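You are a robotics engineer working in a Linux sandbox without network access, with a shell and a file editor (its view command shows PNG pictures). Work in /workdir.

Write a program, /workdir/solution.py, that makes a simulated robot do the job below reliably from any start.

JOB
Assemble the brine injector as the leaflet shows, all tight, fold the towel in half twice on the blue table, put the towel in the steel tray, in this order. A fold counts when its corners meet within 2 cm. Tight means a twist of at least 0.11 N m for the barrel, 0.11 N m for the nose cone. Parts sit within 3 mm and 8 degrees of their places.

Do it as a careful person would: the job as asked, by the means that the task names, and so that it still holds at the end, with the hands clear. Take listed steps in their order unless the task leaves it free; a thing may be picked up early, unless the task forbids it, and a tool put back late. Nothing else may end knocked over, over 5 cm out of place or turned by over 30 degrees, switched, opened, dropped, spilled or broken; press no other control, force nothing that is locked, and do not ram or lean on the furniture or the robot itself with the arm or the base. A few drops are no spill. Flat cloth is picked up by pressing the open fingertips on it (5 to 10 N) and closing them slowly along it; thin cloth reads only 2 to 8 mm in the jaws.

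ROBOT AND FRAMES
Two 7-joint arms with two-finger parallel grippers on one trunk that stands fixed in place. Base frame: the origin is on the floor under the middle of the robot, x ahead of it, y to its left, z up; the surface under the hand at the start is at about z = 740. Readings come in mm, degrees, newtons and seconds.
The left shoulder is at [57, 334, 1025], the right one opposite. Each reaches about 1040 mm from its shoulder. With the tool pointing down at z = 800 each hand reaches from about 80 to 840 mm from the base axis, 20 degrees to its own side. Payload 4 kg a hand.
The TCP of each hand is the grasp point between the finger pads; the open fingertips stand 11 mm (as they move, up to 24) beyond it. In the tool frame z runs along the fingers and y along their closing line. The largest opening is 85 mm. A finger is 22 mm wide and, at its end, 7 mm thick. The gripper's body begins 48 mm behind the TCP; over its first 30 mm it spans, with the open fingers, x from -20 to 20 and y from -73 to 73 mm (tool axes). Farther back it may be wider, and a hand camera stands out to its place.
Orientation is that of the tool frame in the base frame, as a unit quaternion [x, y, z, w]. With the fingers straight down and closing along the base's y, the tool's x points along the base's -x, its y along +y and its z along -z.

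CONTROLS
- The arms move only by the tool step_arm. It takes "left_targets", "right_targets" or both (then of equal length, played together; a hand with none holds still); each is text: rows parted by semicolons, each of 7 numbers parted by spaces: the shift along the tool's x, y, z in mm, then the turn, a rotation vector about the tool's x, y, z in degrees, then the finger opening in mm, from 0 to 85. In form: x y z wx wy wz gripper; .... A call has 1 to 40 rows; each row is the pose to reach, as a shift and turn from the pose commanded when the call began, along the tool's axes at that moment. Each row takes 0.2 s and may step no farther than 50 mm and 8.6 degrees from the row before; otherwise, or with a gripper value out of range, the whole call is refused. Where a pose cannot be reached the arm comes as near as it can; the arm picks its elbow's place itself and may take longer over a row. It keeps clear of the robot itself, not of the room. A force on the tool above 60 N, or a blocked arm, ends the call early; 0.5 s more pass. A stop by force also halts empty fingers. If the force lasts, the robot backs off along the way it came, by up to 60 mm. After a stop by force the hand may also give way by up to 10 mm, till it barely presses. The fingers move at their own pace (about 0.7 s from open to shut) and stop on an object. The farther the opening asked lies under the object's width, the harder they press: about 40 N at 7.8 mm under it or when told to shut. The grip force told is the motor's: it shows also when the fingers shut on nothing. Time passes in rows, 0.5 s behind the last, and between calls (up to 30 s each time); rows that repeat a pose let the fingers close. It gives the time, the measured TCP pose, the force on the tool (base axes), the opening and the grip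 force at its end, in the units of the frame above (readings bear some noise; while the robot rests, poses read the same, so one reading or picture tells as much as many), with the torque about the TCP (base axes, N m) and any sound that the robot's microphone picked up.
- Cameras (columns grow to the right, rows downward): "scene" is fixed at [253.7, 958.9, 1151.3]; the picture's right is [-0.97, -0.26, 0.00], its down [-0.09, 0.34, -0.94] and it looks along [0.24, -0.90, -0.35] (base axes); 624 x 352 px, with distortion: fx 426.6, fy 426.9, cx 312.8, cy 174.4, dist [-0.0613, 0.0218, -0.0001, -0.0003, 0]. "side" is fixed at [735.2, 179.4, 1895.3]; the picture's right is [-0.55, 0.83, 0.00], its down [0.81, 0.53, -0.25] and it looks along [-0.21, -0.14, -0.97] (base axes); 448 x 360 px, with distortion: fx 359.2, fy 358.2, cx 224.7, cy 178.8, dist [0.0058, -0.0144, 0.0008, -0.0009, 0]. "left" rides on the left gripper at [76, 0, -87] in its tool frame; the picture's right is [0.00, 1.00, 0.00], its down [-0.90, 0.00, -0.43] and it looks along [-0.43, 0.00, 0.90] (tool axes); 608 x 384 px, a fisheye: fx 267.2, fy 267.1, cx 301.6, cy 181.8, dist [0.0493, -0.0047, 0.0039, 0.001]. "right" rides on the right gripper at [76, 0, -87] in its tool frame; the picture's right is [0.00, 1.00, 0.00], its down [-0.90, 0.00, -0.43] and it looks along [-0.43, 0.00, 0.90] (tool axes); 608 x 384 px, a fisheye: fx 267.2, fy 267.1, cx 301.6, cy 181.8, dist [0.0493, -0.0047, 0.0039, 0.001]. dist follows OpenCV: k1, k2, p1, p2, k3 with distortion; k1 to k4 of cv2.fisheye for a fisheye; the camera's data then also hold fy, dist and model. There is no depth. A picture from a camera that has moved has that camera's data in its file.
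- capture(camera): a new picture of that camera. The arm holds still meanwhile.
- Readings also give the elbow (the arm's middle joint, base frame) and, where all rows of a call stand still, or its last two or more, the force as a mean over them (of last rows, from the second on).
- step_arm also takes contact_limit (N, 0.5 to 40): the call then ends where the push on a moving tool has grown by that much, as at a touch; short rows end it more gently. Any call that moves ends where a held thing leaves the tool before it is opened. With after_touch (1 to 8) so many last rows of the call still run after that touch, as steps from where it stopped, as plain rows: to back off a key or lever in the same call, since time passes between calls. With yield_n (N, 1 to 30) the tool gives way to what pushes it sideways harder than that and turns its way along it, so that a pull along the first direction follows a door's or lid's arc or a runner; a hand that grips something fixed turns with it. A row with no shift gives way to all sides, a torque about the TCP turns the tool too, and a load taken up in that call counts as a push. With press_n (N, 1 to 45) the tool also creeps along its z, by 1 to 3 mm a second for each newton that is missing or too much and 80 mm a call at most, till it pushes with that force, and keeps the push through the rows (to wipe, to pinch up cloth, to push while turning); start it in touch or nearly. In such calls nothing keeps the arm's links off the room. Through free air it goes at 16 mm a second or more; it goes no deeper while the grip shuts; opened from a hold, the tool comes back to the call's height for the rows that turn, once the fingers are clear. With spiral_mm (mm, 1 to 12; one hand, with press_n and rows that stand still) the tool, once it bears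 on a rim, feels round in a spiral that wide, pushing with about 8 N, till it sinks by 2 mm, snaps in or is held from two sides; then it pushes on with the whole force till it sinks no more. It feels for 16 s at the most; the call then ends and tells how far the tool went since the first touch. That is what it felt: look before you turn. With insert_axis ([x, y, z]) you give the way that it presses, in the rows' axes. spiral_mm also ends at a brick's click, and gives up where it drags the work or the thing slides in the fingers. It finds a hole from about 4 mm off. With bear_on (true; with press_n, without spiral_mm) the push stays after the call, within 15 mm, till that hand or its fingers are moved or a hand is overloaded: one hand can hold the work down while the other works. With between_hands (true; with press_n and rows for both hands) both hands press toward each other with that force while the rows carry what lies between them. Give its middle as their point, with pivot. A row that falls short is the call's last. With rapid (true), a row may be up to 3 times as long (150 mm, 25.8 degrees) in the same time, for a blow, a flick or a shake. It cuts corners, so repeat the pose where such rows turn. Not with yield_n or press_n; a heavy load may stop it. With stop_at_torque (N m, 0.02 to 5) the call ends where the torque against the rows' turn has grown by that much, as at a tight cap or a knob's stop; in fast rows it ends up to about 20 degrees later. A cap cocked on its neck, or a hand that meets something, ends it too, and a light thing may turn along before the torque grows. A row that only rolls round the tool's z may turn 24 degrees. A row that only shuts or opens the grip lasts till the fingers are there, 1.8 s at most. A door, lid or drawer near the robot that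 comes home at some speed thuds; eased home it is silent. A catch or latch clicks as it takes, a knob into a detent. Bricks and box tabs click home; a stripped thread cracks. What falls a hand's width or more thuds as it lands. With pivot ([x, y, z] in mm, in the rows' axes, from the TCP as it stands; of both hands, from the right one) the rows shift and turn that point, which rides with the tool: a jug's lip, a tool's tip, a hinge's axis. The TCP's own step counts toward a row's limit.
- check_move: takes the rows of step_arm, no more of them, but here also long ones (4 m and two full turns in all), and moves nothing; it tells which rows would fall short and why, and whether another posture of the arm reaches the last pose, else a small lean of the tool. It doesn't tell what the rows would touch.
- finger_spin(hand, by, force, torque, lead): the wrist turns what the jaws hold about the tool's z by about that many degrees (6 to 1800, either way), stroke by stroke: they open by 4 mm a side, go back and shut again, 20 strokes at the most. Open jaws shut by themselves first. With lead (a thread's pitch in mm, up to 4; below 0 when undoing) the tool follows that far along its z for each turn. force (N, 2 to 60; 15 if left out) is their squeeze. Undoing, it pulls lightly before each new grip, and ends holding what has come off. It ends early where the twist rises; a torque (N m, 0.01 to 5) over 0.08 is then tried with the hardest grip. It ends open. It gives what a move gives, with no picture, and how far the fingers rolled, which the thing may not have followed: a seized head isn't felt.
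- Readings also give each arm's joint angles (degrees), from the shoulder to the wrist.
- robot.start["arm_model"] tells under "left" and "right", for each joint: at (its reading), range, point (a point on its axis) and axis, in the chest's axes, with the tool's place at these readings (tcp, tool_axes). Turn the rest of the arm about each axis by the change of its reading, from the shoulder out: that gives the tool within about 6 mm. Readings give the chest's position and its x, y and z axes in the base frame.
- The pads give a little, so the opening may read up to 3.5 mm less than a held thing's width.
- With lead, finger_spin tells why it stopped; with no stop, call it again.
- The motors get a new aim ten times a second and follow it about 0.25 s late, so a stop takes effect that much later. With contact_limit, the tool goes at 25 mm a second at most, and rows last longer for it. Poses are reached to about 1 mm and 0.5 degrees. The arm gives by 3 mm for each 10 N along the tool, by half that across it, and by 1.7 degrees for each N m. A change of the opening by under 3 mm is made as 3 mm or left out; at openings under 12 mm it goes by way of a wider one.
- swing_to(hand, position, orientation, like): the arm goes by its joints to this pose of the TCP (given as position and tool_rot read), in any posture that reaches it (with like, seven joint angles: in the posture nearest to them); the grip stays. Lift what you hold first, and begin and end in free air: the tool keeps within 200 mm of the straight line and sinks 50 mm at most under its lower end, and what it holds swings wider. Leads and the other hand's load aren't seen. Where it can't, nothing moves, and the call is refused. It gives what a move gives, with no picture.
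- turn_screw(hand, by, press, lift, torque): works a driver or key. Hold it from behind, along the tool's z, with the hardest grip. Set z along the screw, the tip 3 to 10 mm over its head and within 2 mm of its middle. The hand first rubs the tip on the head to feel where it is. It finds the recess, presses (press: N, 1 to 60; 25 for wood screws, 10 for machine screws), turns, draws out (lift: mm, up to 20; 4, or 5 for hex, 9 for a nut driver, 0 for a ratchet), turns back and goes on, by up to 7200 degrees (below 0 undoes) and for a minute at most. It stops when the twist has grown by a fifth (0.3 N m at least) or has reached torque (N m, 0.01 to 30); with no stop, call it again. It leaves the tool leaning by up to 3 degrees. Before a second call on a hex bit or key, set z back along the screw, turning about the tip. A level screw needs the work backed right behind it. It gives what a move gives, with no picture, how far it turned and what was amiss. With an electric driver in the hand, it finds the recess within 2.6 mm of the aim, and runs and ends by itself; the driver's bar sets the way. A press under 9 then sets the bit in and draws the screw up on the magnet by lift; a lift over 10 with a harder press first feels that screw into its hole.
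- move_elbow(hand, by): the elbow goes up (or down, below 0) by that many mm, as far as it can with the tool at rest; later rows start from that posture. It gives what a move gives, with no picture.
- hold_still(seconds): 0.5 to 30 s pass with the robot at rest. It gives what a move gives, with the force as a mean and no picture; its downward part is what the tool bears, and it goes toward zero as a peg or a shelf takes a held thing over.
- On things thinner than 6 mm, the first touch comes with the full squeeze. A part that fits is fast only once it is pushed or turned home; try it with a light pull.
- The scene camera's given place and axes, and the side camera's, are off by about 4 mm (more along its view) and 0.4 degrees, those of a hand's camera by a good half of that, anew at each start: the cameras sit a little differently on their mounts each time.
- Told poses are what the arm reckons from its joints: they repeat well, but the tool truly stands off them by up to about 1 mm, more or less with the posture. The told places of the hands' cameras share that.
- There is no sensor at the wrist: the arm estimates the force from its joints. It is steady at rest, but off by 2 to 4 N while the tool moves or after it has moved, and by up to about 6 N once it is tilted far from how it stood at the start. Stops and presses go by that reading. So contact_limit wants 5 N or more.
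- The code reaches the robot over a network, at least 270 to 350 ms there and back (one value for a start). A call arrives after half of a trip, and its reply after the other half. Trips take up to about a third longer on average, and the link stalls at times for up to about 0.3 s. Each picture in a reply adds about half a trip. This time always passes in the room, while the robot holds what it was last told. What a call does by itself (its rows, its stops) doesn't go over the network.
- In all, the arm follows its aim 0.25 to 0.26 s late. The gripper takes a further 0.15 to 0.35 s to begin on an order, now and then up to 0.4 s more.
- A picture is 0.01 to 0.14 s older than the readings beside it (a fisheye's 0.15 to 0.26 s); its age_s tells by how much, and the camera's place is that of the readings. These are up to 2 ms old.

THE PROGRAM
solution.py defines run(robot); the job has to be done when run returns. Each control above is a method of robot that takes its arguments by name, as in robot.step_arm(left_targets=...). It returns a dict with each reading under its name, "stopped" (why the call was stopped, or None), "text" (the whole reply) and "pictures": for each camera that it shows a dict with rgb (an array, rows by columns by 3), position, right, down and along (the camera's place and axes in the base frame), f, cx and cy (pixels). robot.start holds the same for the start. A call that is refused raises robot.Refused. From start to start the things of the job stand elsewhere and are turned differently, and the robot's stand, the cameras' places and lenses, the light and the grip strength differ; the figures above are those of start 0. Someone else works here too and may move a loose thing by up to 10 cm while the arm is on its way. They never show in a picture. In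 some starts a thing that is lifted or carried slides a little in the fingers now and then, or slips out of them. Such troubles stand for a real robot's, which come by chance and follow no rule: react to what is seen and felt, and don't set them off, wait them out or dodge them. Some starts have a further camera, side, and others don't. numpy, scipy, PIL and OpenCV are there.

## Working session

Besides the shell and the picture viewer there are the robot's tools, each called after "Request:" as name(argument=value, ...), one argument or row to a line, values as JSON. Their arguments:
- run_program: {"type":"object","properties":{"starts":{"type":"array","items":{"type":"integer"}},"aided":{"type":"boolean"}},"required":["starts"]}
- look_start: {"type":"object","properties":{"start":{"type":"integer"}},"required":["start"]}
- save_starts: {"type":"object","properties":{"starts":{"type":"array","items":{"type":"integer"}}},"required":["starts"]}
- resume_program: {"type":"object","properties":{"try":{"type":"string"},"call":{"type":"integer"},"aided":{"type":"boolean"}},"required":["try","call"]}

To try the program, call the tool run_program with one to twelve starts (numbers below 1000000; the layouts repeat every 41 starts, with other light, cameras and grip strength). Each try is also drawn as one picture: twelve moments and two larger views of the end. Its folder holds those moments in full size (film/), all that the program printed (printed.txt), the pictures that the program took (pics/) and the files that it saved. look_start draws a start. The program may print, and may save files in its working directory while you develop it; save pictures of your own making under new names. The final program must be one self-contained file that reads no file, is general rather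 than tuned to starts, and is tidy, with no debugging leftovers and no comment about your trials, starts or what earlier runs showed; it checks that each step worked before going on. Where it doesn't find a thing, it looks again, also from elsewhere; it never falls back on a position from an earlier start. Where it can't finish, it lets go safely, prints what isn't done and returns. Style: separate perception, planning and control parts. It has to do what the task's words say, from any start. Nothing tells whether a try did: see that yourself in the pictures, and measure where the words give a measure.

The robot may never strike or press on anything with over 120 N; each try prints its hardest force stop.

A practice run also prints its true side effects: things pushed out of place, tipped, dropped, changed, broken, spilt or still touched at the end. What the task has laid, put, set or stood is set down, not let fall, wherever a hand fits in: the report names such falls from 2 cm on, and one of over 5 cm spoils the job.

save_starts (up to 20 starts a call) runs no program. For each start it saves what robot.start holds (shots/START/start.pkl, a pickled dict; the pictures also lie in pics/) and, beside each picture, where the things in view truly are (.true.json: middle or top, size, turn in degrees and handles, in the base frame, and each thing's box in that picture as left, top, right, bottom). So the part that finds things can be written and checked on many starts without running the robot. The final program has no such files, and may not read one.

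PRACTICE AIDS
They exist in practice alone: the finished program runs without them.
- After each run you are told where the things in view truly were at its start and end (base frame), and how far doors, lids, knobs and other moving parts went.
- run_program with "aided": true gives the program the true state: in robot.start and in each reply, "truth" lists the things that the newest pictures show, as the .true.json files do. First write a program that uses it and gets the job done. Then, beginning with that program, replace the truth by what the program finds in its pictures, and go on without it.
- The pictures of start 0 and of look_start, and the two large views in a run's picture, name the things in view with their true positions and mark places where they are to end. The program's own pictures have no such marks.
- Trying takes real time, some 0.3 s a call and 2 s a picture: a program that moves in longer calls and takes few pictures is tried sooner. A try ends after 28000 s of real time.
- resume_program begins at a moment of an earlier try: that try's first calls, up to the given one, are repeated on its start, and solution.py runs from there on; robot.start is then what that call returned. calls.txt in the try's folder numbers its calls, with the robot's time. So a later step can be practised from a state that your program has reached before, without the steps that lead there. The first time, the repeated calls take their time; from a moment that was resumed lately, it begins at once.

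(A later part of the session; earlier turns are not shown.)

```bash
cd /workdir; cat src/g_parts.py src/h_plan.py
```

```text
# ---------------------------------------------------------------------------
# Perception: the parts
# ---------------------------------------------------------------------------

class Evidence:
    """What one view says for and against a part at each pixel, given the other things that are known."""

    def __init__(self, view, part, things):
        self.view, self.part = view, part
        others = {name: body for name, body in things.items() if name not in ("table", "table top", "board", part.name)}
        self.hiding = [*view.hiding, *others.values()]
        covered = view.silhouette(others.values(), 1) | ~view.open_to_view
        self.regions = {}
        for colour in {piece.colour or part.colour for piece in part.pieces}:
            region = 2 * view.likeness(colour) - 1
            doubtful = covered | ~view.silhouette([things["table top"]]) if colour in GREYS else covered & (region < 0)
            if colour == "black" and "stand" in others:
                doubtful &= ~(view.silhouette([others["stand"]]) & (region > 0) & view.open_to_view)
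            self.regions[colour] = np.where(doubtful, np.float32(-0.1), region)
        self.edges = view.edges * view.open_to_view

    def scores(self, R, middles):
        """How well the part, turned as R, fits with its middle at each of these nearby points."""
        shape, view, centre = self.part.shape, self.view, middles.mean(0)
        pose = Pose(centre - R @ shape.middle, R)
        points, outwards, owners = outline(shape, pose, view.pose.p, spacing=shape.extent / 8)
        rim = view.project(points)
        normals = units(view.project(points + outwards) - rim)
        shifts = (view.project(middles) - view.project(centre))[:, None]
        height, width = view.light.shape

        def cells(pixels):
            moved = np.rint(pixels + shifts).astype(int)
            return np.clip(moved[..., 1], 0, height - 1), np.clip(moved[..., 0], 0, width - 1)

        directions = np.rint(np.degrees(np.arctan2(normals[:, 1], normals[:, 0])) / 30).astype(int) % 6
        total = self.edges[(directions, *cells(rim))].sum(1)
        for i, piece in enumerate(shape.pieces):
            region, own = self.regions[piece.colour or self.part.colour], owners == i
            core = (rim[own] + view.project(pose @ piece.vertices.mean(0))) / 2
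            total += (region[cells(rim[own] - 1.6 * normals[own])] + region[cells(core)]).sum(1) / 2
            total -= np.maximum(region[cells(rim[own] + 2.2 * normals[own])], 0).sum(1)
        return total / (2 * max(len(rim), 1))

    def ends_agree(self, body):
        """Above zero where a part with a blind hole shows a dark end and a full end where it should."""
        agreement = 0.0
        for end, side in ((0, -1), (body.shape.height, 1)):
            spots = body.pose @ (end * Z + 0.45 * self.part.bore * Lathe.CIRCLE[::6])
            facing = side * body.axis @ unit(self.view.pose.p - spots[0])
            if self.part.bore and facing > 0.2 and not hidden(spots, self.view.pose.p, self.hiding).any():
                pixels = self.view.project(np.stack([spots, body.pose @ body.shape.samples(30)[:8]]))
                own = self.view.light[self.view.silhouette([body])]
                brightness = sample(self.view.light, pixels)[0].mean() / np.percentile(own, 60) if len(own) else 0.7
                agreement += side * np.clip((brightness - 0.68) / 0.2, -1, 1) * min(facing / 0.4, 1)
        return agreement


def lies_of(part):
    """The ways in which a part may be turned where it rests, each with how unusual that is."""
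    length = part.shape.extent
    lies = []
    for tilt in (0, 25, 50, 75, 90, 105, 130, 155, 180)[:5 if part.either_way_up else 9]:
        if (part.wings and tilt not in (0, 90, 180)) or (length > 20 and part is not CONE and tilt in (25, 50, 130, 155)):
            continue
        step = 360 if tilt in (0, 180) and not part.wings else 12 if length > 25 and tilt in (0, 90, 180) else 30
        span = 180 if (part.wings and tilt != 90) or (part.either_way_up and tilt == 90) else 360
        lies += [(turn(Z, yaw) @ turn(Y, tilt), 0.03 * (tilt % 90 > 0) + 0.02 * (tilt > 110)) for yaw in range(0, span, step)]
    return lies


def level_under(point, things):
    """The height of what a thing at this point rests on."""
    tops = [things[name].pose.p[2] + things[name].shape.pieces[0].high[2] for name in ("board", "stand") if name in things
            and things[name].shape.pieces[0].distance(things[name].pose.inverse() @ vec(*point[:2], TABLE_Z + 5)) < 0]
    return max(tops, default=TABLE_Z)


def resting(part, middle, R, level):
    """The pose of a part turned as R, its middle over a point, its lowest point on a level."""
    lowest = ((part.shape.vertices - part.shape.middle) @ R[2]).min()
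    return Pose(vec(*middle[:2], level - lowest) - R @ part.shape.middle, R)


def recognise(part, views, spot, things, reach):
    """The part as it best fits the pictures within reach of a spot, and its score."""
    views = [view for view in views if sample(np.float32(view.open_to_view), view.project(spot[None, None]))[0, 0] > 0.5]
    views = sorted(views, key=lambda view: norm(view.pose.p - spot))[:3]
    if not views:
        return None, 0.0
    evidence = [Evidence(view, part, things) for view in views]
    fixed = [things[name] for name in ("table", "board", "stand") if name in things]
    offsets = lattice(*[spaced(-reach, reach, max(2, reach / 11))] * 2, (0, 11))
    guesses = []
    for R, oddness in lies_of(part):
        middles = resting(part, spot, R, TABLE_Z) @ part.shape.middle + offsets
        scores = np.mean([e.scores(R, middles) for e in evidence], axis=0) - oddness
        guesses.append((scores.max(), Pose(middles[scores.argmax()] - R @ part.shape.middle, R)))
    guesses.sort(key=lambda guess: -guess[0])

    def judged(pose, play):
        body = part.at(pose, play)
        support = fit([Sighting(e.view, body, hiding=e.hiding, spacing=max(1.0, part.shape.extent / 22)) for e in evidence],
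                      (5, 3, 2, 1.5))
        score = np.mean([e.scores(body.pose.R, body.middle[None])[0] + 0.06 * e.ends_agree(body) for e in evidence])
        gap = min(thing.distance(body.pose @ part.shape.samples(6)).min() for thing in fixed)
        return 0.6 * score + 0.4 * support - 0.03 * max(abs(gap) - 2, 0), part.at(body.pose)

    results, tried = [], []
    for rough, pose in guesses:
        if len(tried) == 4 or rough < guesses[0][0] - 0.15:
            break
        if any(angle_between(pose.R[:, 2], other.R[:, 2]) < 40 for other in tried):
            continue
        tried.append(pose)
        score, body = judged(pose, (5, 5, 4, 12, 12, 12))
        results.append((score - 0.025, body))
        tilt = angle_between(body.axis, Z)
        if abs(wrap(tilt, 90)) < 15:
            upright = round(tilt / 90) != 1
            R = align(body.axis, Z * np.sign(body.axis[2]) if upright else body.axis * [1, 1, 0]) @ body.pose.R
            results.append(judged(resting(part, body.middle, R, level_under(body.middle, things)), (5, 5, 0.3, 0, 0, 12)))
    score, body = max(results, key=lambda result: result[0])
    return body, score


def likely_spots(part, views, things, count=4):
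    """Places on the table where the pictures show the part's colour."""
    evidence = {id(view): Evidence(view, part, things).regions[part.colour] for view in views}
    top = TopView(views, lambda view: evidence[id(view)], TABLE_Z + 14, step=3.0)
    girth = np.ptp(part.pieces[0].vertices, axis=0).min()
    shown = np.maximum(np.nan_to_num(top.values), 0) * (things["table top"].distance(top.points) < 25)
    strength = ndimage.gaussian_filter(shown, girth / 8)
    spots = []
    while len(spots) < count and strength.max() > 0.15:
        peak = top.points[np.unravel_index(strength.argmax(), strength.shape)]
        near = np.linalg.norm(top.points - peak, axis=-1) < 1.4 * part.shape.extent + 8
        spots.append(np.average(top.points[near], axis=0, weights=strength[near] ** 2 + 1e-9))
        strength[near] = 0
    return spots


def search(part, views, things):
    """The best match for the part anywhere on the table, and its score."""
    spots = likely_spots(part, views, things)
    if part.colour == "steel" and "stand" in things:
        spots += [things["stand"].pose @ vec(x, y, 20) for x in (-45, 5) for y in (-30, 30)]
    best = None, 0.0
    for spot in spots:
        best = max(best, recognise(part, views, spot, things, 14 + 0.4 * part.shape.extent), key=lambda found: found[1])
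        if best[1] > 0.62:
            break
    return best


def line_up(part, held, bearer, views, things):
    """A held part and the thing that is to take it, fitted together to the holding hand's picture and a second one.

    Returns both bodies and how well the pictures bear out each."""
    pads = Pose(held.frame @ (12 * Z), held.frame.R)
    held = part.at(held.pose, (3, 0.6, 3, 1.2, 6, 2), pads)
    stand = things["stand"]
    target = stand if bearer == "stand" else things[bearer].at(things[bearer].pose, (1.2, 1.2, 1.2, 1, 1, 0))
    others = [body for name, body in things.items() if name not in ("table", "table top", "board")]
    sightings = []
    for view, mount in zip(views, (loose_mount(0.7, 0.1), loose_mount(1.5, 0.2))):
        around = [*view.hiding, *others]
        sightings.append([Sighting(view, held, mount, around, 0.8),
                          Sighting(view, target, mount, [held, *(b for b in around if b is not things[bearer])], 1.0),
                          Sighting(view, stand, mount, [held, *(b for b in around if b is not stand)], 3.0, 0.15)])
    fit(sum(sightings, []), (7, 5, 3, 2, 1.5))
    return held, target, [[s.support for s in row] for row in sightings], sightings


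# ---------------------------------------------------------------------------
# Planning: room for the arms
# ---------------------------------------------------------------------------

@functools.lru_cache(maxsize=64)
def hand_balls(opening):
    """The hand as rows of (x, y, z, radius) in the tool frame."""
    half, tip = opening / 2, fingertip(opening)
    knuckle = np.linspace((16, -80), (half + 8, tip - 42), 4)
    coupler = np.linspace((half + 25, tip - 47), (57 + opening / 10, -68 - opening / 5), 3)
    side = np.concatenate([
        lattice((-11, -5.5, 0, 5.5, 11), (half, half + 6.8), [tip], [0]),
        lattice((-7.8, -2.6, 2.6, 7.8), [half + 3.4], tip - vec(4, 10, 17, 25, 33), [3.4]),
        lattice((-4, 4), [half + 7], tip - vec(11.5, 19, 27, 35), [5.5]),
        lattice((-6, 6), half + vec(9, 16, 25), [tip - 43], [8]),
        [(x, y, z, 6) for x in (-13, 0, 13) for y, z in knuckle],
        [(x, y, z, 9) for x in (-5, 5) for y, z in coupler],
        [(0, 10, -64, 16), (0, 24, -82, 21), (52, 27, -155, 22)]])
    middle = [(0, 0, -64, 16), (0, 0, -126, 43), (0, 0, -165, 42), (0, 0, -205, 48), (0, 0, -255, 48),
              (0, 0, -309, 52), (82, 0, -99, 26), (55, 0, -112, 18), (52, 0, -155, 22)]
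    return np.concatenate([side, side * [1, -1, 1, 1], middle])


def placed(balls, p, R):
    """The balls at each of several poses."""
    centres = balls[:, :3] @ R.transpose(0, 2, 1) + p[:, None]
    return np.concatenate([centres, np.broadcast_to(balls[:, 3:], centres.shape[:2] + (1,))], -1)


def placed_at(balls, poses):
    return placed(balls, np.array([pose.p for pose in poses]), np.array([pose.R for pose in poses]))


def link_balls(skeleton):
    """Upper arm and forearm as balls, for rows of (shoulder, elbow, wrist)."""
    shares = np.linspace(0.2, 1, 6)[:, None]
    centres = np.concatenate([skeleton[:, [i]] + shares * (skeleton[:, [i + 1]] - skeleton[:, [i]]) for i in (0, 1)], 1)
    return np.concatenate([centres, np.full(centres.shape[:2] + (1,), 58.0)], -1)


def gaps(balls, bodies, limit=50.0):
    """Each ball's distance from the nearest of the bodies, up to a limit."""
    x, y, z, radii = np.ascontiguousarray(balls.reshape(-1, 4).T)
    result, reach = np.full(len(radii), float(limit)), radii + limit
    for body in bodies:
        corners = body.pose @ body.shape.vertices
        near = np.flatnonzero(z - reach < corners[:, 2].max())
        for values, low, high in zip((x, y), corners.min(0), corners.max(0)):
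            near = near[np.abs(values[near] - (low + high) / 2) < (high - low) / 2 + reach[near]]
        if len(near):
            distances = body.distance(np.stack([x[near], y[near], z[near]], -1)) - radii[near]
            result[near] = np.minimum(result[near], distances)
    return result.reshape(balls.shape[:-1])


class Arm:
    """One arm as last read. Its load is a body in the tool frame; its mount corrects the camera's told pose."""

    def __init__(self, start, name):
        self.name, self.kinematics = name, Kinematics(start, name)
        self.opening, self.load, self.mount = 85.0, None, Pose(np.zeros(3))
        self.bound_for = []
        self.read(start)

    def read(self, reply):
        self.pose = Pose(reply[self.name + "_position"], Rotation.from_quat(reply[self.name + "_tool_rot"]).as_matrix())
        self.joints = np.array(reply[self.name + "_joint angles"], float)
        self.force = np.array(reply[self.name + "_ft_force"], float)
        self.width = float(reply[self.name + "_gripper_width"])

    def balls(self):
        """The hand and its load in the tool frame."""
        hand = hand_balls(self.width)
        if self.load is None:
            return hand
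        points = self.load.pose @ self.load.shape.samples(14)
        return np.concatenate([hand, np.pad(points, ((0, 0), (0, 1)))])

    def bulk(self):
        """The whole arm, coarsely: where it is and where it is bound for."""
        poses, joints = zip((self.pose, self.joints), *self.bound_for)
        side = self.width / 2
        hand = np.concatenate([hand_balls(self.width)[-8:], lattice([0], (-1, 1), [0], [0]) * (side + 8) + (0, 0, 2, 22),
                               lattice([0], (-1, 1), (-70, -32), [30]) * (1, 28 + side / 3, 1, 1)])
        return np.concatenate([placed_at(hand, poses), link_balls(self.kinematics.forward(joints)[2])], 1).reshape(-1, 4)


class Planner:
    """Finds postures and ways for the arms among the things that are known."""

    MARGIN = 28.0

    def __init__(self, arms, things):
        self.arms, self.things = arms, things

    def obstacles(self, *ignoring):
        return [body for name, body in self.things.items() if name not in ("table top", *ignoring)]

    def room(self, arm, balls, *ignoring):
        """For each placing of the balls, their least distance from the things and from the other arm."""
        other = next(a for a in self.arms if a is not arm).bulk()
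        coarse = balls[:, (balls[0, :, 3] > 15) | (np.arange(balls.shape[1]) % 9 == 0)]
        apart = np.linalg.norm(coarse[:, :, None, :3] - other[:, :3], axis=-1) - coarse[..., 3:] - other[:, 3]
        return np.minimum(gaps(balls, self.obstacles(*ignoring)).min(-1), apart.min((1, 2)))

    def postures(self, arm, poses):
        """For each pose the best posture whose links stay clear, and its cost."""
        joints, cost = arm.kinematics.postures(poses)
        cost = cost + np.abs(joints - arm.joints).max(-1) / 200
        rows, order = np.arange(len(poses)), np.argsort(cost, axis=1)
        best, least = joints[rows, order[:, 0]], np.full(len(poses), np.inf)
        for rank in (0, 3, 6, 10, 15):
            pending = rows[np.isinf(least) & np.isfinite(cost[rows, order[:, rank]])]
            if len(pending):
                tried = joints[pending, order[pending, rank]]
                clear = self.room(arm, link_balls(arm.kinematics.forward(tried)[2])) > 15
                best[pending[clear]] = tried[clear]
                least[pending[clear]] = cost[pending[clear], order[pending[clear], rank]]
        return best, least

    def posture(self, arm, poses):
        """Joint angles for each of these neighbouring poses, all in one posture with the links clear, and its cost."""
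        joints, cost = arm.kinematics.postures(poses)
        cost = np.where(np.abs(joints - joints[0]).max((0, 2)) < 70, cost.max(0), np.inf)
        for best in np.argsort(cost)[[0, 3, 6, 10, 15]]:
            if np.isfinite(cost[best]) and gaps(link_balls(arm.kinematics.forward(joints[:, best])[2]), self.obstacles()).min() > 15:
                return joints[:, best], float(cost[best])
        return None, np.inf

    def swing_is_clear(self, arm, start, end):
        """Whether the way through the joints between two (pose, joints) keeps the margin, bar at its ends."""
        shares = spaced(0, 1, 4 / max(np.abs(end[1] - start[1]).max(), 16))[:, None]
        p, R, skeleton = arm.kinematics.forward(start[1] + shares * (end[1] - start[1]))
        p = p + (1 - shares) * (start[0].p - p[0]) + shares * (end[0].p - p[-1])
        balls = np.concatenate([placed(arm.balls(), p, R), link_balls(skeleton)], 1)
        room = self.room(arm, balls)
        needed = np.full(len(room), self.MARGIN)
        for i in (0, -1):
            moved = np.linalg.norm(balls[:, :-12, :3] - balls[i, :-12, :3], axis=-1).max(1)
            needed = np.minimum(needed, room[i] - 2 + 0.15 * np.maximum(moved - 25, 0))
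        return bool((room >= needed).all())

    def ways_out(self, arm, pose, joints):
        """(length, pose, joints) of stops higher up that the arm can swing to from this pose."""
        inward = unit((arm.kinematics.shoulder - pose.p) * [1, 1, 0])
        shifts = [lift * way for lift in (50, 110, 180, 260) for way in (Z, Z + 0.6 * inward, Z - pose.R[:, 2] / 2)]
        shifts += [lift * (Z + 1.5 * inward) for lift in (60, 130)]
        poses = [pose.shifted(shift) for shift in shifts]
        options, cost = arm.kinematics.postures(poses)
        cost = cost + np.abs(options - joints).max(-1) / 8
        stops = [(norm(shift), high, q[c.argmin()]) for shift, high, q, c in zip(shifts, poses, options, cost)
                 if np.isfinite(c.min()) and np.abs(q[c.argmin()] - joints).max() < 60]
        return [(0.0, pose, joints)] + [s for s in stops if self.swing_is_clear(arm, (pose, joints), s[1:])]

    def route(self, arm, goal, posture):
        """Stops (pose, joints) that lead to the goal, or None."""
        start, end = (arm.pose, arm.joints), (goal, posture)
        if self.swing_is_clear(arm, start, end):
            return self.split(arm, start, end)
        pairs = itertools.product(self.ways_out(arm, *start), self.ways_out(arm, *end))
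        for up, over in sorted(pairs, key=lambda pair: sum(stop[0] + 40 * (stop[0] > 0) for stop in pair)):
            if self.swing_is_clear(arm, up[1:], over[1:]):
                return [up[1:]] * (up[0] > 0) + self.split(arm, up[1:], over[1:]) + [end] * (over[0] > 0)
        return None

    def split(self, arm, start, end):
        """Stops along a swing, so that no piece strays far from its straight line."""
        joints = np.linspace(start[1], end[1], 9)
        p, R, _ = arm.kinematics.forward(joints)
        stray = np.linalg.norm(p - np.linspace(p[0], p[-1], 9), axis=1).max()
        if stray < 150 and p[:, 2].min() > min(p[0, 2], p[-1, 2]) - 35:
            return [end]
        middle = (Pose(p[4], R[4]), joints[4])
        return self.split(arm, start, middle) + self.split(arm, middle, end)

    def best_of(self, arm, poses, costs=0.0, margin=15.0):
        """The cheapest of these poses that the arm can take, as (pose, joints), or None."""
        joints, cost = self.postures(arm, poses)
        cost = cost + costs
        usable = np.flatnonzero(np.isfinite(cost))
        if not len(usable):
            return None
        room = self.room(arm, placed_at(arm.balls(), [poses[i] for i in usable]))
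        cost = np.where(room > margin, cost[usable] + np.maximum(1 - room / 40, 0), np.inf)
        best = usable[cost.argmin()]
        return (poses[best], joints[best]) if np.isfinite(cost.min()) else None


def viewpoint(target, distance, R, above=8.0):
    """The tool pose, turned as R, whose camera has the target so many degrees above the middle of its picture."""
    return Pose(target - distance * (R @ CAMERA.R @ turn(X, above) @ Z) - R @ CAMERA.p, R)


def unseen(points, pose, bodies):
    """The share of the points that these bodies hide from the camera of a hand at this pose."""
    return hidden(points, pose @ CAMERA.p, bodies).mean()
```

```bash
cd /workdir; cat src/h_plan2.py src/i_control.py exp/e5.py exp/dbg.py
```

```text
# ---------------------------------------------------------------------------
# Planning: how to hold a part
# ---------------------------------------------------------------------------

@dataclasses.dataclass(eq=False)
class Hold:
    tool: Pose  # in the part's frame
    width: float
    slant: tuple  # (azimuth, tilt) of the fingers against the part's axis
    backoff: float  # how far the open hand draws back till it is clear of the part
    cost: float


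@dataclasses.dataclass
class Access:
    """The hand at a part, where it takes it up or lets it go."""

    hold: Hold
    part: Pose
    opening: float
    cost: float
    joints: np.ndarray = None  # rows: at the part, drawn back, lifted

    @property
    def tool(self):
        return self.part @ self.hold.tool

    @property
    def back(self):
        return self.tool @ Pose(-self.hold.backoff * Z)


def shortfall(value, enough):
    """From 1 at nothing to 0 at enough."""
    return np.maximum(1 - value / enough, 0) ** 2


@functools.cache
def holds_of(part):
    """The ways in which the pads get a fair hold of a part."""
    holds = {}
    tilts = (0, 12, 24, 35, 45, 55, 70, 90, 110, 135)[:8 if part.either_way_up else 10]
    for grip in part.grips:
        tip, line = fingertip(grip.width), lattice([0], [grip.wing], spaced(grip.low, grip.high, 0.5))
        azimuths = (90, 270) if grip.wing else range(0, 360, 30) if part.wings else (0,)
        spots = lattice(np.linspace(grip.high, grip.low, 5), (0, -7, 7), (2, 3.5, 5, 8, 12, 18))
        for slant in itertools.product(azimuths, {sign * tilt for tilt in tilts for sign in (1, -1)}):
            R = down(*slant)
            for height, aside, depth in spots:
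                tool = Pose(vec(0, grip.wing, height) - R @ vec(aside, 0, tip - depth), R)
                local = tool.inverse() @ line
                touched = local[(np.abs(local[:, 0]) < 10) & (local[:, 2] < tip - 1) & (local[:, 2] > tip - 35)]
                key = (grip, slant, *np.rint(tool.p @ R / min(1.5, (grip.high - grip.low) / 7)))
                if len(touched) < 7 or key in holds:
                    continue
                x, _, z = touched.mean(0)
                cost = (3 * shortfall(len(touched) / 2, 12) + shortfall(len(touched) / 2, 26) + (x / 8) ** 2
                        + max(tip - z - 16, 0) / 4 + abs(slant[1]) / 40 + 4 * (grip is not part.grips[0]))
                backoff = np.clip(tip - (tool.inverse() @ part.shape.vertices)[:, 2].min() + 25, 45, 95)
                holds[key] = Hold(tool, grip.width, slant, backoff, cost)
        for key in [key for key in holds if key[0] is grip]:
            balls = placed_at(hand_balls(grip.width + 2), [holds[key].tool])[0]
            if (part.shape.distance(balls[:, :3]) - balls[:, 3] * np.where(balls[:, 3] > 5, 1.15, 1)).min() < 0.5:
                del holds[key]
    return list(holds.values())


def likenesses(part, pose, either_way=True):
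    """The poses in which a part looks the same; the first has its y level."""
    if part.wings:
        return [pose @ Pose(np.zeros(3), turn(Z, spin)) for spin in (0, 180)]
    poses = [pose] + [pose @ Pose(part.shape.height * Z, turn(Y, 180))] * (part.either_way_up and either_way)
    return [one @ Pose(np.zeros(3), turn(Z, bearing(one.R[2]) + spin)) for one in poses for spin in range(0, 360, 15)]


class Station:
    """One end of a transfer: the poses a part may have there, and how far it is lifted from them."""

    LEVELS = ("table", "board")

    def __init__(self, planner, arm, part, poses, lift, costs=0.0, ignoring=()):
        self.planner, self.arm, self.poses, self.lift = planner, arm, poses, lift
        self.ignoring, self.costs = (part.name, *ignoring), np.zeros(len(poses)) + costs
        self.p, self.R = np.array([pose.p for pose in poses]), np.array([pose.R for pose in poses])
        self.guesses = {}

    def guess(self, holds):
        """For each hold and pose a first guess of the cost, from the arm's reach and the table alone."""
        fresh = {hold.slant: hold for hold in sorted(holds, key=lambda hold: -hold.cost) if hold.slant not in self.guesses}
        for slant, hold in fresh.items():
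            tools = [pose @ hold.tool for pose in self.poses]
            spans = np.array([norm(t.p - self.arm.kinematics.hand * t.R[:, 2] - self.arm.kinematics.shoulder) for t in tools])
            usable = np.flatnonzero((spans < 760) & (self.R[:, 2] @ hold.tool.R[:, 2] < 0.3))
            cost = np.full(len(tools), np.inf)
            if len(usable):
                cost[usable] = np.minimum(self.arm.kinematics.postures([tools[i] for i in usable])[1].min(1), 8)
            self.guesses[slant] = cost + self.costs + self.skew(self.R @ hold.tool.R)
        lowest = [self.p[:, 2] + ((hold.tool @ hand_balls(hold.width)[:, :3]) @ self.R[:, 2].T - hand_balls(hold.width)[:, 3:]).min(0)
                  for hold in holds]
        return np.where(np.array(lowest) > TABLE_Z + 1, [self.guesses[hold.slant] for hold in holds], np.inf)

    @staticmethod
    def skew(R):
        """What it costs that the fingers don't close on a level line."""
        return (R[:, 2, 1] / 0.25) ** 2

    def crowding(self, hold, opening, p, R, shifts):
        """What it costs that the hand comes near things, at these poses and shifted from them."""
        balls = hand_balls(opening) + np.outer(hand_balls(opening)[:, 3] > 20, (0, 0, 0, 7))
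        balls = np.concatenate([placed(balls, p + shift, R) for shift in shifts], 1)
        levels = gaps(balls, [self.planner.things[name] for name in self.LEVELS if name in self.planner.things], 6).min(1)
        others = gaps(balls, self.planner.obstacles(*self.LEVELS, *self.ignoring), 8).min(1)
        return np.where((levels > 1) & (others > 1.2), 2 * shortfall(levels, 6) + 4 * shortfall(others, 8), np.inf)

    def best(self, hold, guesses):
        """The cheapest access with this hold, or None."""
        rows = np.flatnonzero(np.isfinite(guesses))
        p, R = self.p[rows] + self.R[rows] @ hold.tool.p, self.R[rows] @ hold.tool.R
        cost = self.crowding(hold, hold.width, p, R, [rise * Z for rise in (0, min(15, self.lift), self.lift / 2, self.lift)])
        rows, p, R, cost = (values[np.isfinite(cost)] for values in (rows, p, R, cost))
        if not len(rows):
            return None
        back = [-way * R[:, :, 2] for way in (0, 10, 22, hold.backoff)]
        openings = np.minimum(hold.width + vec(13, 6), 85)
        spread = np.array([self.crowding(hold, opening, p, R, back) + extra for opening, extra in zip(openings, (0, 1.5))])
        cost = cost + spread.min(0) + self.skew(R)
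        for i in np.argsort(cost + guesses[rows])[:4]:
            access = Access(hold, self.poses[rows[i]], openings[spread[:, i].argmin()], cost[i] + self.costs[rows[i]])
            if np.isfinite(cost[i]):
                access.joints, strain = self.planner.posture(self.arm, [access.tool, access.back, access.tool.shifted(self.lift * Z)])
                if np.isfinite(strain):
                    return dataclasses.replace(access, cost=access.cost + strain)
        return None


def plan_transfer(holds, stations):
    """The cheapest accesses to the stations that share one hold, or None."""
    guesses = [station.guess(holds) for station in stations]
    bounds = np.array([hold.cost for hold in holds]) + sum(guess.min(1) for guess in guesses)
    best, least, patience = None, np.inf, 40
    for i in np.argsort(bounds):
        patience -= best is not None
        if bounds[i] >= least - 0.2 or not patience:
            break
        accesses = []
        for station, guess in zip(stations, guesses):
            if None not in accesses:
                accesses.append(station.best(holds[i], guess[i]))
        cost = np.inf if None in accesses else holds[i].cost + sum(access.cost for access in accesses)
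        if cost < least:
            best, least = accesses, cost
    return best, least


def pick_station(planner, arm, part, pose):
    poses = likenesses(part, pose)
    return Station(planner, arm, part, poses, lift=40)


def seat_pose(part, stand, height):
    return stand.pose @ Pose(vec(part.place, 0, height))


def matched(part, old, new):
    """Of the poses in which the part looks as at the new one, that nearest to the old."""
    if part.wings:
        return min(likenesses(part, new), key=lambda pose: old.gap(pose)[1])
    axis = new.R[:, 2] * (np.sign(new.R[:, 2] @ old.R[:, 2]) if part.either_way_up else 1)
    R = align(old.R[:, 2], axis) @ old.R
    return Pose(new @ part.shape.middle - R @ part.shape.middle, R)


def seat_station(planner, arm, part):
    pose = seat_pose(part, planner.things["stand"], part.seat + part.slide)
    return Station(planner, arm, part, likenesses(part, pose, False), lift=part.entry - part.seat - part.slide + 35)


# ---------------------------------------------------------------------------
# Control: moves and pictures
# ---------------------------------------------------------------------------

class Trouble(Exception):
    """A step did not go as planned."""


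class Rig:
    """The robot, with its two arms and what is known of the things round it."""

    def __init__(self, robot):
        self.robot, self.reply = robot, robot.start
        self.left, self.right = self.arms = Arm(robot.start, "left"), Arm(robot.start, "right")
        self.things = {"table": TABLE}
        self.planner = Planner(self.arms, self.things)
        self.table_colours = {}

    def call(self, control, **arguments):
        try:
            self.reply = getattr(self.robot, control)(**arguments)
        except self.robot.Refused as refusal:
            raise Trouble(f"{control} was refused: {refusal}") from None
        for arm in self.arms:
            arm.read(self.reply)
        return self.reply["stopped"]

    def view(self, arm, picture):
        view = View(picture, self.table_colours.get(arm.name))
        self.table_colours.setdefault(arm.name, view.table_colour)
        view.pose = view.pose @ arm.mount
        view.hiding = [Body(hand_shape(a.width), a.pose) for a in self.arms]
        return view

    def look(self, arm):
        return self.view(arm, self.robot.capture(camera=arm.name)["pictures"][arm.name])

    def play(self, tracks, **options):
        """Run rows of (pose, opening), given for each arm that moves. Returns why they were stopped, or None."""
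        for first in range(0, len(next(iter(tracks.values()))), 40):
            targets = {}
            for arm, track in tracks.items():
                rows = [(arm.pose.inverse() @ pose, opening) for pose, opening in track[first:first + 40]]
                arm.opening = rows[-1][1]
                targets[arm.name + "_targets"] = "; ".join(
                    " ".join(f"{value:.2f}" for value in (*step.p, *rotvec(step.R), opening)) for step, opening in rows)
            stopped = self.call("step_arm", **targets, **options)
            if stopped:
                return stopped
        return None

    def lines(self, goals, step=35.0, rest=1, **options):
        """Move each arm straight to its goal, all in the same time."""
        count = max(1, *(math.ceil(max(arm.pose.gap(goal) / vec(step, 7.5))) for arm, goal in goals.items()))
        shares = [min(i / count, 1) for i in range(1, count + rest + 1)]
        return self.play({arm: [(arm.pose.towards(goal, share), arm.opening) for share in shares]
                          for arm, goal in goals.items()}, **options)

    def line(self, arm, goal, **options):
        return self.lines({arm: goal}, **options)

    def shift(self, arm, shift, **options):
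        return self.line(arm, arm.pose.shifted(shift), **options)

    def feel(self, arm, goal, step=1.5, limit=6.0):
        """Move slowly towards the goal; tells whether something was touched on the way."""
        return bool(self.line(arm, goal, step=step, rest=0, contact_limit=limit))

    def set_opening(self, arm, opening, pace=85.0):
        count = max(1, math.ceil(abs(opening - arm.opening) / pace))
        self.play({arm: [(arm.pose, value) for value in np.linspace(arm.opening, opening, count + 1)[1:]]})

    def travel(self, arm, goal, posture=None):
        """Go through free air to a pose, round whatever is known to stand in the way."""
        if posture is None:
            joints, cost = self.planner.postures(arm, [goal])
            if np.isinf(cost[0]):
                raise Trouble(f"the {arm.name} arm does not reach {goal.p.round()}")
            posture = joints[0]
        stops = self.planner.route(arm, goal, posture)
        if stops is None:
            raise Trouble(f"the {arm.name} arm has no clear way to {goal.p.round()}")
        for pose, joints in stops:
            if max(arm.pose.gap(pose)) < 0.3:
                continue
            stopped = self.call("swing_to", hand=arm.name, position=pose.p.tolist(), like=joints.tolist(),
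                                orientation=Rotation.from_matrix(pose.R).as_quat().tolist())
            if stopped:
                raise Trouble(f"the {arm.name} arm was stopped on its way: {stopped}")

    def travel_to_best(self, arm, poses, costs=0.0, margin=15.0):
        """Go to the cheapest of these poses that there is a way to."""
        costs = np.zeros(len(poses)) + costs
        for _ in range(4):
            best = self.planner.best_of(arm, poses, costs, margin)
            if best is None:
                break
            if self.planner.route(arm, *best):
                return self.travel(arm, *best)
            costs[[max(best[0].gap(pose)) < 35 for pose in poses]] = np.inf
        raise Trouble(f"the {arm.name} arm has no way to {poses[0].p.round()}")
BEARER = dict(zip(PARTS, ['stand', 'plunger', 'plunger', 'plunger', 'plunger', 'piston', 'barrel', 'nose cone', 'needle', 'stand']))
def tb(n):
    t = TRUTH[n]; return '%s t%d y%d z%s' % (t['centre'], t['tilt'], t['yaw'], t['foot_top_z'])
def truth_scene(rig):
    T = TRUTH; th = rig.things; t = np.array(T['blue table']['top'])
    th['table top'] = Body(TABLE_TOP, Pose(t)); th['stand'] = Body(STAND, Pose(t + [-50, 245, 0]), colour='white')
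    b = T['drying board']; th['board'] = Body(BOARD, on_table(*b['centre'][:2], b['yaw'] + 90))
    th['towel'] = Body(Shape(Box((-130, -130, 0), (130, 130, 70))), on_table(*T['towel']['centre'][:2]))
    for n in PART:
        if n in T: th[n] = true_body(n)
def opening_scene(robot):
    robot = Spy(robot); rig = robot.rig = Rig(robot); L, R = rig.arms
    V = [rig.view(a, robot.start['pictures'][a.name]) for a in rig.arms]
    table, _ = locate_table(V)
    rig.things['lid'] = Body(Shape(Box((0, -600, 0), (340, 500, 265))), table)
    TAG[0] = 'over'
    for i, (arm, y) in enumerate(((L, 330), (R, -170))):
        poses = [Pose(vec(table.p[0] + dx, table.p[1] + y, 1065), down(yaw, pitch)) for dx in (-30, -80, -130, -200) for yaw in (160, 180, 200) for pitch in (-20, -30)]
        rig.travel_to_best(arm, poses, np.arange(len(poses)) / 12)
        V.append(rig.look(arm))
        arm.mount = camera_mount(V[i::2], arm.width)
        for v in V[i::2]: v.pose = v.pose @ arm.mount
    del rig.things['lid']
    rig.things.update({n: b for n, (b, sc) in find_furniture(V).items()})
    return robot, rig
def close_look(rig, arm, body, avoid=None):
    C = [(yaw, pitch, d) for yaw in range(0, 360, 20) for pitch in (0, -20, 20, -40, -60) for d in (170, 210)]
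    poses = [viewpoint(body.middle, d, down(yaw, pitch), 4) for yaw, pitch, d in C]
    pts = body.pose @ body.shape.samples(15); obst = [b for n, b in rig.things.items() if b is not body and n not in ('table', 'table top', 'board')]
    obst = [b for b in obst if norm(b.middle - body.middle) < 120 + b.shape.extent]
    cost = np.array([(d - 170) / 40 + 6 * unseen(pts[::max(1, len(pts) // 12)], P, obst) + (0 if avoid is None else abs(angle_between(P @ CAMERA.p - body.middle, avoid @ CAMERA.p - body.middle) - 45) / 12 + avoid.gap(P)[1] / 60) for P, (yaw, pitch, d) in zip(poses, C)])
    rig.travel_to_best(arm, poses, cost)
    return rig.look(arm)
def park(rig):
    S = rig.things['stand'].pose
    rig.travel_to_best(rig.right, [Pose(S @ vec(x, -300, 210), down(yaw, -65)) for x in (-60, -120) for yaw in (-75, -90, -105, -120)])
def take(rig, part, station):
    L = rig.left; th = rig.things
    def plan():
        best, c = plan_transfer(holds_of(part), [pick_station(rig.planner, L, part, th[part.name].pose), station()])
        if best is None: raise Trouble('no plan')
        log('plan', part.name, best[0].hold.slant, 'cost %.1f' % c, 'hold', best[0].hold.tool.p, 'open', best[0].opening, best[1].opening, 'place z', best[1].tool.R[:, 2], 'y', best[1].tool.R[:, 1])
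        return best
    TAG[0] = part.name + ' look'
    pick, place = plan()
    views = [close_look(rig, L, th[part.name], pick.back)]
    for attempt in range(4):
        if norm(true_body(part.name).middle - th[part.name].middle) > 10:
            log('MOVED'); th[part.name] = true_body(part.name); pick, place = plan(); views = [close_look(rig, L, th[part.name], pick.back)]
        rig.travel(L, pick.back, pick.joints[1])
        if abs(L.opening - pick.opening) > 2: rig.set_opening(L, pick.opening)
        views.append(rig.look(L))
        if norm(true_body(part.name).middle - th[part.name].middle) > 10: continue
        body, score = recognise(part, views[-2:], th[part.name].middle, th, 12)
        log('seen', body.middle, body.axis, 'score %.2f' % score, 'truth', tb(part.name))
        new = matched(part, pick.part, body.pose); gap = pick.part.gap(new)
        th[part.name] = body
        if gap[0] < 3.5 and gap[1] < 7: pick.part = new; break
        pick, place = plan()
    TAG[0] = part.name + ' pick'
    rig.line(L, pick.back)
    rig.line(L, pick.tool @ Pose(-8 * Z), step=5, rest=0, contact_limit=8)
    rig.feel(L, pick.tool, 1.0)
    rig.line(L, pick.tool)
    rig.set_opening(L, 0)
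    L.load = part.at(L.pose.inverse() @ pick.part); del th[part.name]
    rig.line(L, L.pose.shifted(40 * Z), step=8)
    if abs(L.width - pick.hold.width) > 4: raise Trouble('width %.1f' % L.width)
    return place
def helper_in(rig, target):
    L, R = rig.arms
    C = [(yaw, pitch, d) for yaw in range(-150, -29, 15) for pitch in (-85, -72, -60) for d in (235, 275, 320)]
    poses = [viewpoint(target, d, down(yaw, pitch), 15) for yaw, pitch, d in C]
    pts = np.concatenate([L.pose @ L.load.pose @ L.load.shape.samples(15)[::3], target + 4 * Lathe.CIRCLE[::6]])
    obst = [Body(hand_shape(L.width), L.pose), rig.things['stand'], rig.things['leaflet']]
    own = (L.pose @ CAMERA.p - target) * [1, 1, 0]
    cost = np.array([(d - 235) / 50 + (pitch + 85) / 30 + 6 * unseen(pts, P, obst) + 1.5 * (unit((P.p - target) * [1, 1, 0]) @ unit(own)) ** 2 for P, (yaw, pitch, d) in zip(poses, C)])
    rig.travel_to_best(R, poses, cost, 25)
def carry_in(rig, part, place):
    L, R = rig.arms; th = rig.things; S = th['stand']
    rise = part.entry - part.seat - part.slide
    want = place.part.shifted((rise + 8) * Z)
    rig.travel(L, want.shifted(27 * Z) @ L.load.pose.inverse(), place.joints[2])
    rig.line(L, want @ L.load.pose.inverse(), step=10)
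    TAG[0] = part.name + ' align'
    L.bound_for = [(place.tool, place.joints[0]), (place.back, place.joints[1])]
    helper_in(rig, want.p); L.bound_for = []
    for it in range(3):
        views = [rig.look(L), rig.look(R)]
        held, target, sup, _ = line_up(part, part.at(L.pose @ L.load.pose, frame=L.pose), BEARER[part], views, th)
        d = held.pose.inverse() @ (L.pose @ L.load.pose)
        L.load = part.at(L.pose.inverse() @ held.pose)
        top = target.pose @ (vec(part.place, 0, part.entry) if BEARER[part] == 'stand' else target.shape.height * Z)
        goal = Pose(top + 6 * Z, want.R)
        log('align', 'held', held.middle, held.axis, 'change', d.p, rotvec(d.R), 'top', top, target.axis, 'off', (goal.p - held.pose.p), 'sup', np.round(sup, 2).tolist(), 'truth', tb(part.name))
        off = held.pose.gap(goal)
        rig.line(L, goal @ L.load.pose.inverse(), step=4, rest=2)
        if norm((goal.p - held.pose.p)[:2]) < 0.4 and off[1] < 1: break
    return top
def insert(rig, part, place, top):
    L, R = rig.arms; th = rig.things; S = th['stand']
    def bottom(): return (L.pose @ L.load.pose).p[2] - TABLE_Z
    def to(z, **kw):
        r = rig.feel(L, L.pose.shifted((z - bottom()) * Z), **kw); log('   bottom at %.1f' % bottom()); return r
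    TAG[0] = part.name + ' insert'
    stop = to(part.entry - 5, step=1.0)
    if stop: rig.look(R); rig.look(L)
    if not stop and bottom() > part.seat + part.slide + 12: stop = to(part.seat + part.slide + 8, step=4, limit=7)
    if not stop: stop = to(part.seat + part.slide - (0 if part.slide > 10 else 6 + part.slide), step=1.0)
    if part.joint == 'push' or (stop and bottom() > part.seat + part.slide + 12):
        for lim in (10, 10, 10) if part.joint == 'push' else (6,):
            to(bottom() - 14, step=0.6, limit=lim); rig.call('hold_still', seconds=0.5)
    rig.look(R); log('in', tb(part.name))
    if L.force[2] > 8: rig.shift(L, 0.25 * (L.force[2] - 3) * Z, step=2)
    rig.set_opening(L, place.opening, 4)
    rig.line(L, L.pose @ Pose(-place.hold.backoff * Z), step=10)
    L.load = None
    TAG[0] = part.name + ' done'
    rig.look(R); rig.look(L); log('DONE', part.name, tb(part.name))
    th[part.name] = true_body(part.name)
def screw(rig, part):
    L, R = rig.arms; th = rig.things
    park(rig)
    holds = [h for h in holds_of(part) if h.slant[1] == 0 and abs(h.tool.p[0]) < 1]
    pose = Pose(th[part.name].middle - part.shape.middle)
    (a,), c = plan_transfer(holds, [Station(rig.planner, L, part, likenesses(part, pose, False), 10)])
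    log('screw hold', a.hold.tool.p, a.opening)
    rig.travel(L, a.back, a.joints[1]); rig.set_opening(L, a.opening)
    rig.line(L, a.tool, step=4, contact_limit=6)
    TAG[0] = part.name + ' screw'
    for i in range(5):
        rig.call('finger_spin', hand='left', by=720, force=15, torque=0.16, lead=2); log('SPIN', rig.reply['text'][-50:], L.joints)
        rig.look(R); log(tb(part.name))
        if 'twist' in rig.reply['text'] and i > 0: break
    rig.line(L, L.pose.shifted(45 * Z), step=10)
    rig.look(R); log('SCREWED', part.name, tb(part.name)); th[part.name] = true_body(part.name)
def run(robot):
    robot, rig = opening_scene(robot); L, R = rig.arms; th = rig.things
    try:
        for n in PART:
            if n in TRUTH: th[n] = true_body(n)
        th['towel'] = Body(Shape(Box((-130, -130, 0), (130, 130, 70))), on_table(*TRUTH['towel']['centre'][:2]))
        park(rig); TAG[0] = 'stand'; V = []
        for yaw in (230, 130):
            rig.travel_to_best(L, [viewpoint(th['stand'].pose @ vec(-10, 0, 35), d, down(yaw + dy, pitch)) for d in (215, 240) for dy in (-15, 0, 15) for pitch in (0, -15, 15)]); V.append(rig.look(L))
        th['stand'], sup = refine(th['stand'], V, (5, 5, 1.5, 0, 0, 2), [th[n] for n in PART if n in th], (5, 3, 2, 1.5)); log('stand', th['stand'].pose.p, bearing(th['stand'].pose.R[:, 0]), sup)
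        for n in PART:
            if n in TRUTH: th[n] = true_body(n)
        spots = [vec(x, y, 770) for x in range(400, 620, 20) for y in range(100, 560, 20)]
        spot = max(spots, key=lambda p: min(b.distance(p[None])[0] for n, b in th.items() if n not in ('table', 'table top')))
        rig.travel_to_best(L, [Pose(spot + 30 * Z, down(yaw)) for yaw in range(0, 360, 30)])
        for w in (40, 14):
            rig.set_opening(L, w); rig.line(L, Pose(spot * [1, 1, 0] + (745 + fingertip(w)) * Z, L.pose.R), step=8)
            rig.feel(L, L.pose.shifted(-12 * Z), 0.4); rig.call('hold_still', seconds=0.5); log('TOUCH', w, L.width, 'tip z', L.pose.p[2] - fingertip(L.width), L.force)
            rig.shift(L, 30 * Z, step=10)
        for part in PARTS:
            log('=====', part.name)
            place = take(rig, part, lambda: seat_station(rig.planner, L, part))
            top = carry_in(rig, part, place)
            insert(rig, part, place, top)
            if part.joint == 'screw': screw(rig, part)
            park(rig)
    except Exception:
        log('FAIL', traceback.format_exc())


# ---- practice only ----
import pickle, time, traceback
np.set_printoptions(precision=1, suppress=True, linewidth=170)
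LOG = open('log.txt', 'w')
TRUTH = {}
COUNT = [0]
TAG = ['']
PART = {p.name: p for p in PARTS}
def log(*a): print(*a, file=LOG, flush=True)
def take_truth(r):
    for t in r.get('truth') or []:
        TRUTH[{'steel tray': 'tray'}.get(t['name'], t['name'])] = t
class Spy:
    def __init__(self, robot):
        self.robot, self.start, self.Refused = robot, robot.start, robot.Refused
        self.last = robot.start; self.n = 0; self.rig = None
        take_truth(robot.start)
        pickle.dump(robot.start, open('start.pkl', 'wb'))
    def __getattr__(self, name):
        def call(**kw):
            t0 = self.last.get('t', 0)
            try:
                r = getattr(self.robot, name)(**kw)
            except self.robot.Refused as e:
                log('REFUSED', name, {k: v for k, v in kw.items() if 'targets' not in k}, e); raise
            self.n += 1
            take_truth(r)
            if name == 'capture':
                COUNT[0] += 1
                state = {k: v for k, v in self.last.items() if k not in ('pictures', 'text', 'truth', 'arm_model')}
                extra = {}
                if self.rig:
                    extra = dict(things={k: (b.pose.p, b.pose.R) for k, b in self.rig.things.items()},
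                                 mounts={a.name: (a.mount.p, a.mount.R) for a in self.rig.arms},
                                 loads={a.name: a.load and (a.load.pose.p, a.load.pose.R) for a in self.rig.arms},
                                 table=dict(self.rig.table_colours))
                f = 'v%03d_%s_%s.pkl' % (COUNT[0], kw['camera'], TAG[0].replace(' ', '-'))
                pickle.dump({'pic': r['pictures'][kw['camera']], 'state': state, 'truth': r.get('truth'), **extra}, open(f, 'wb'))
                log('  #%d %s' % (self.n, f))
            elif 'left_position' in r:
                self.last = r
                hands = [h for h in ('left', 'right') if kw.get('hand') == h or h + '_targets' in kw] or ['left']
                text = [l for l in r['text'].split('\n') if l and not l.startswith(('t:', 'left_', 'right_', 'chest', 'truth'))]
                opts = {k: v for k, v in kw.items() if 'targets' not in k and k not in ('hand', 'position', 'orientation', 'like')}
                log('  #%d %s t=%.1f' % (self.n, name, r['t']), *['%s %s F%s w%.1f' % (h[0], np.array(r[h + '_position']), np.array(r[h + '_ft_force']), r[h + '_gripper_width']) for h in hands],
                    opts or '', ' '.join(text)[:400], ('dq %.0f' % np.abs(np.array(r[kw['hand'] + '_joint angles']) - kw['like']).max()) if 'like' in kw else '')
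            return r
        return call
def true_body(name):
    t = TRUTH[name]; shape = PART[name].shape
    yaw = t['yaw'] + (90 if name in ('plunger', 'winged cap') else 0)
    R = turn(Z, yaw) @ turn(Y, t['tilt'])
    p = resting(PART[name], t['centre'], R, max(740, t['foot_top_z'][0])); q = Pose(np.array(t['centre']) - R @ shape.middle, R)
    return PART[name].at(p if abs(p.p[2] - q.p[2]) < 1.1 else q)
```

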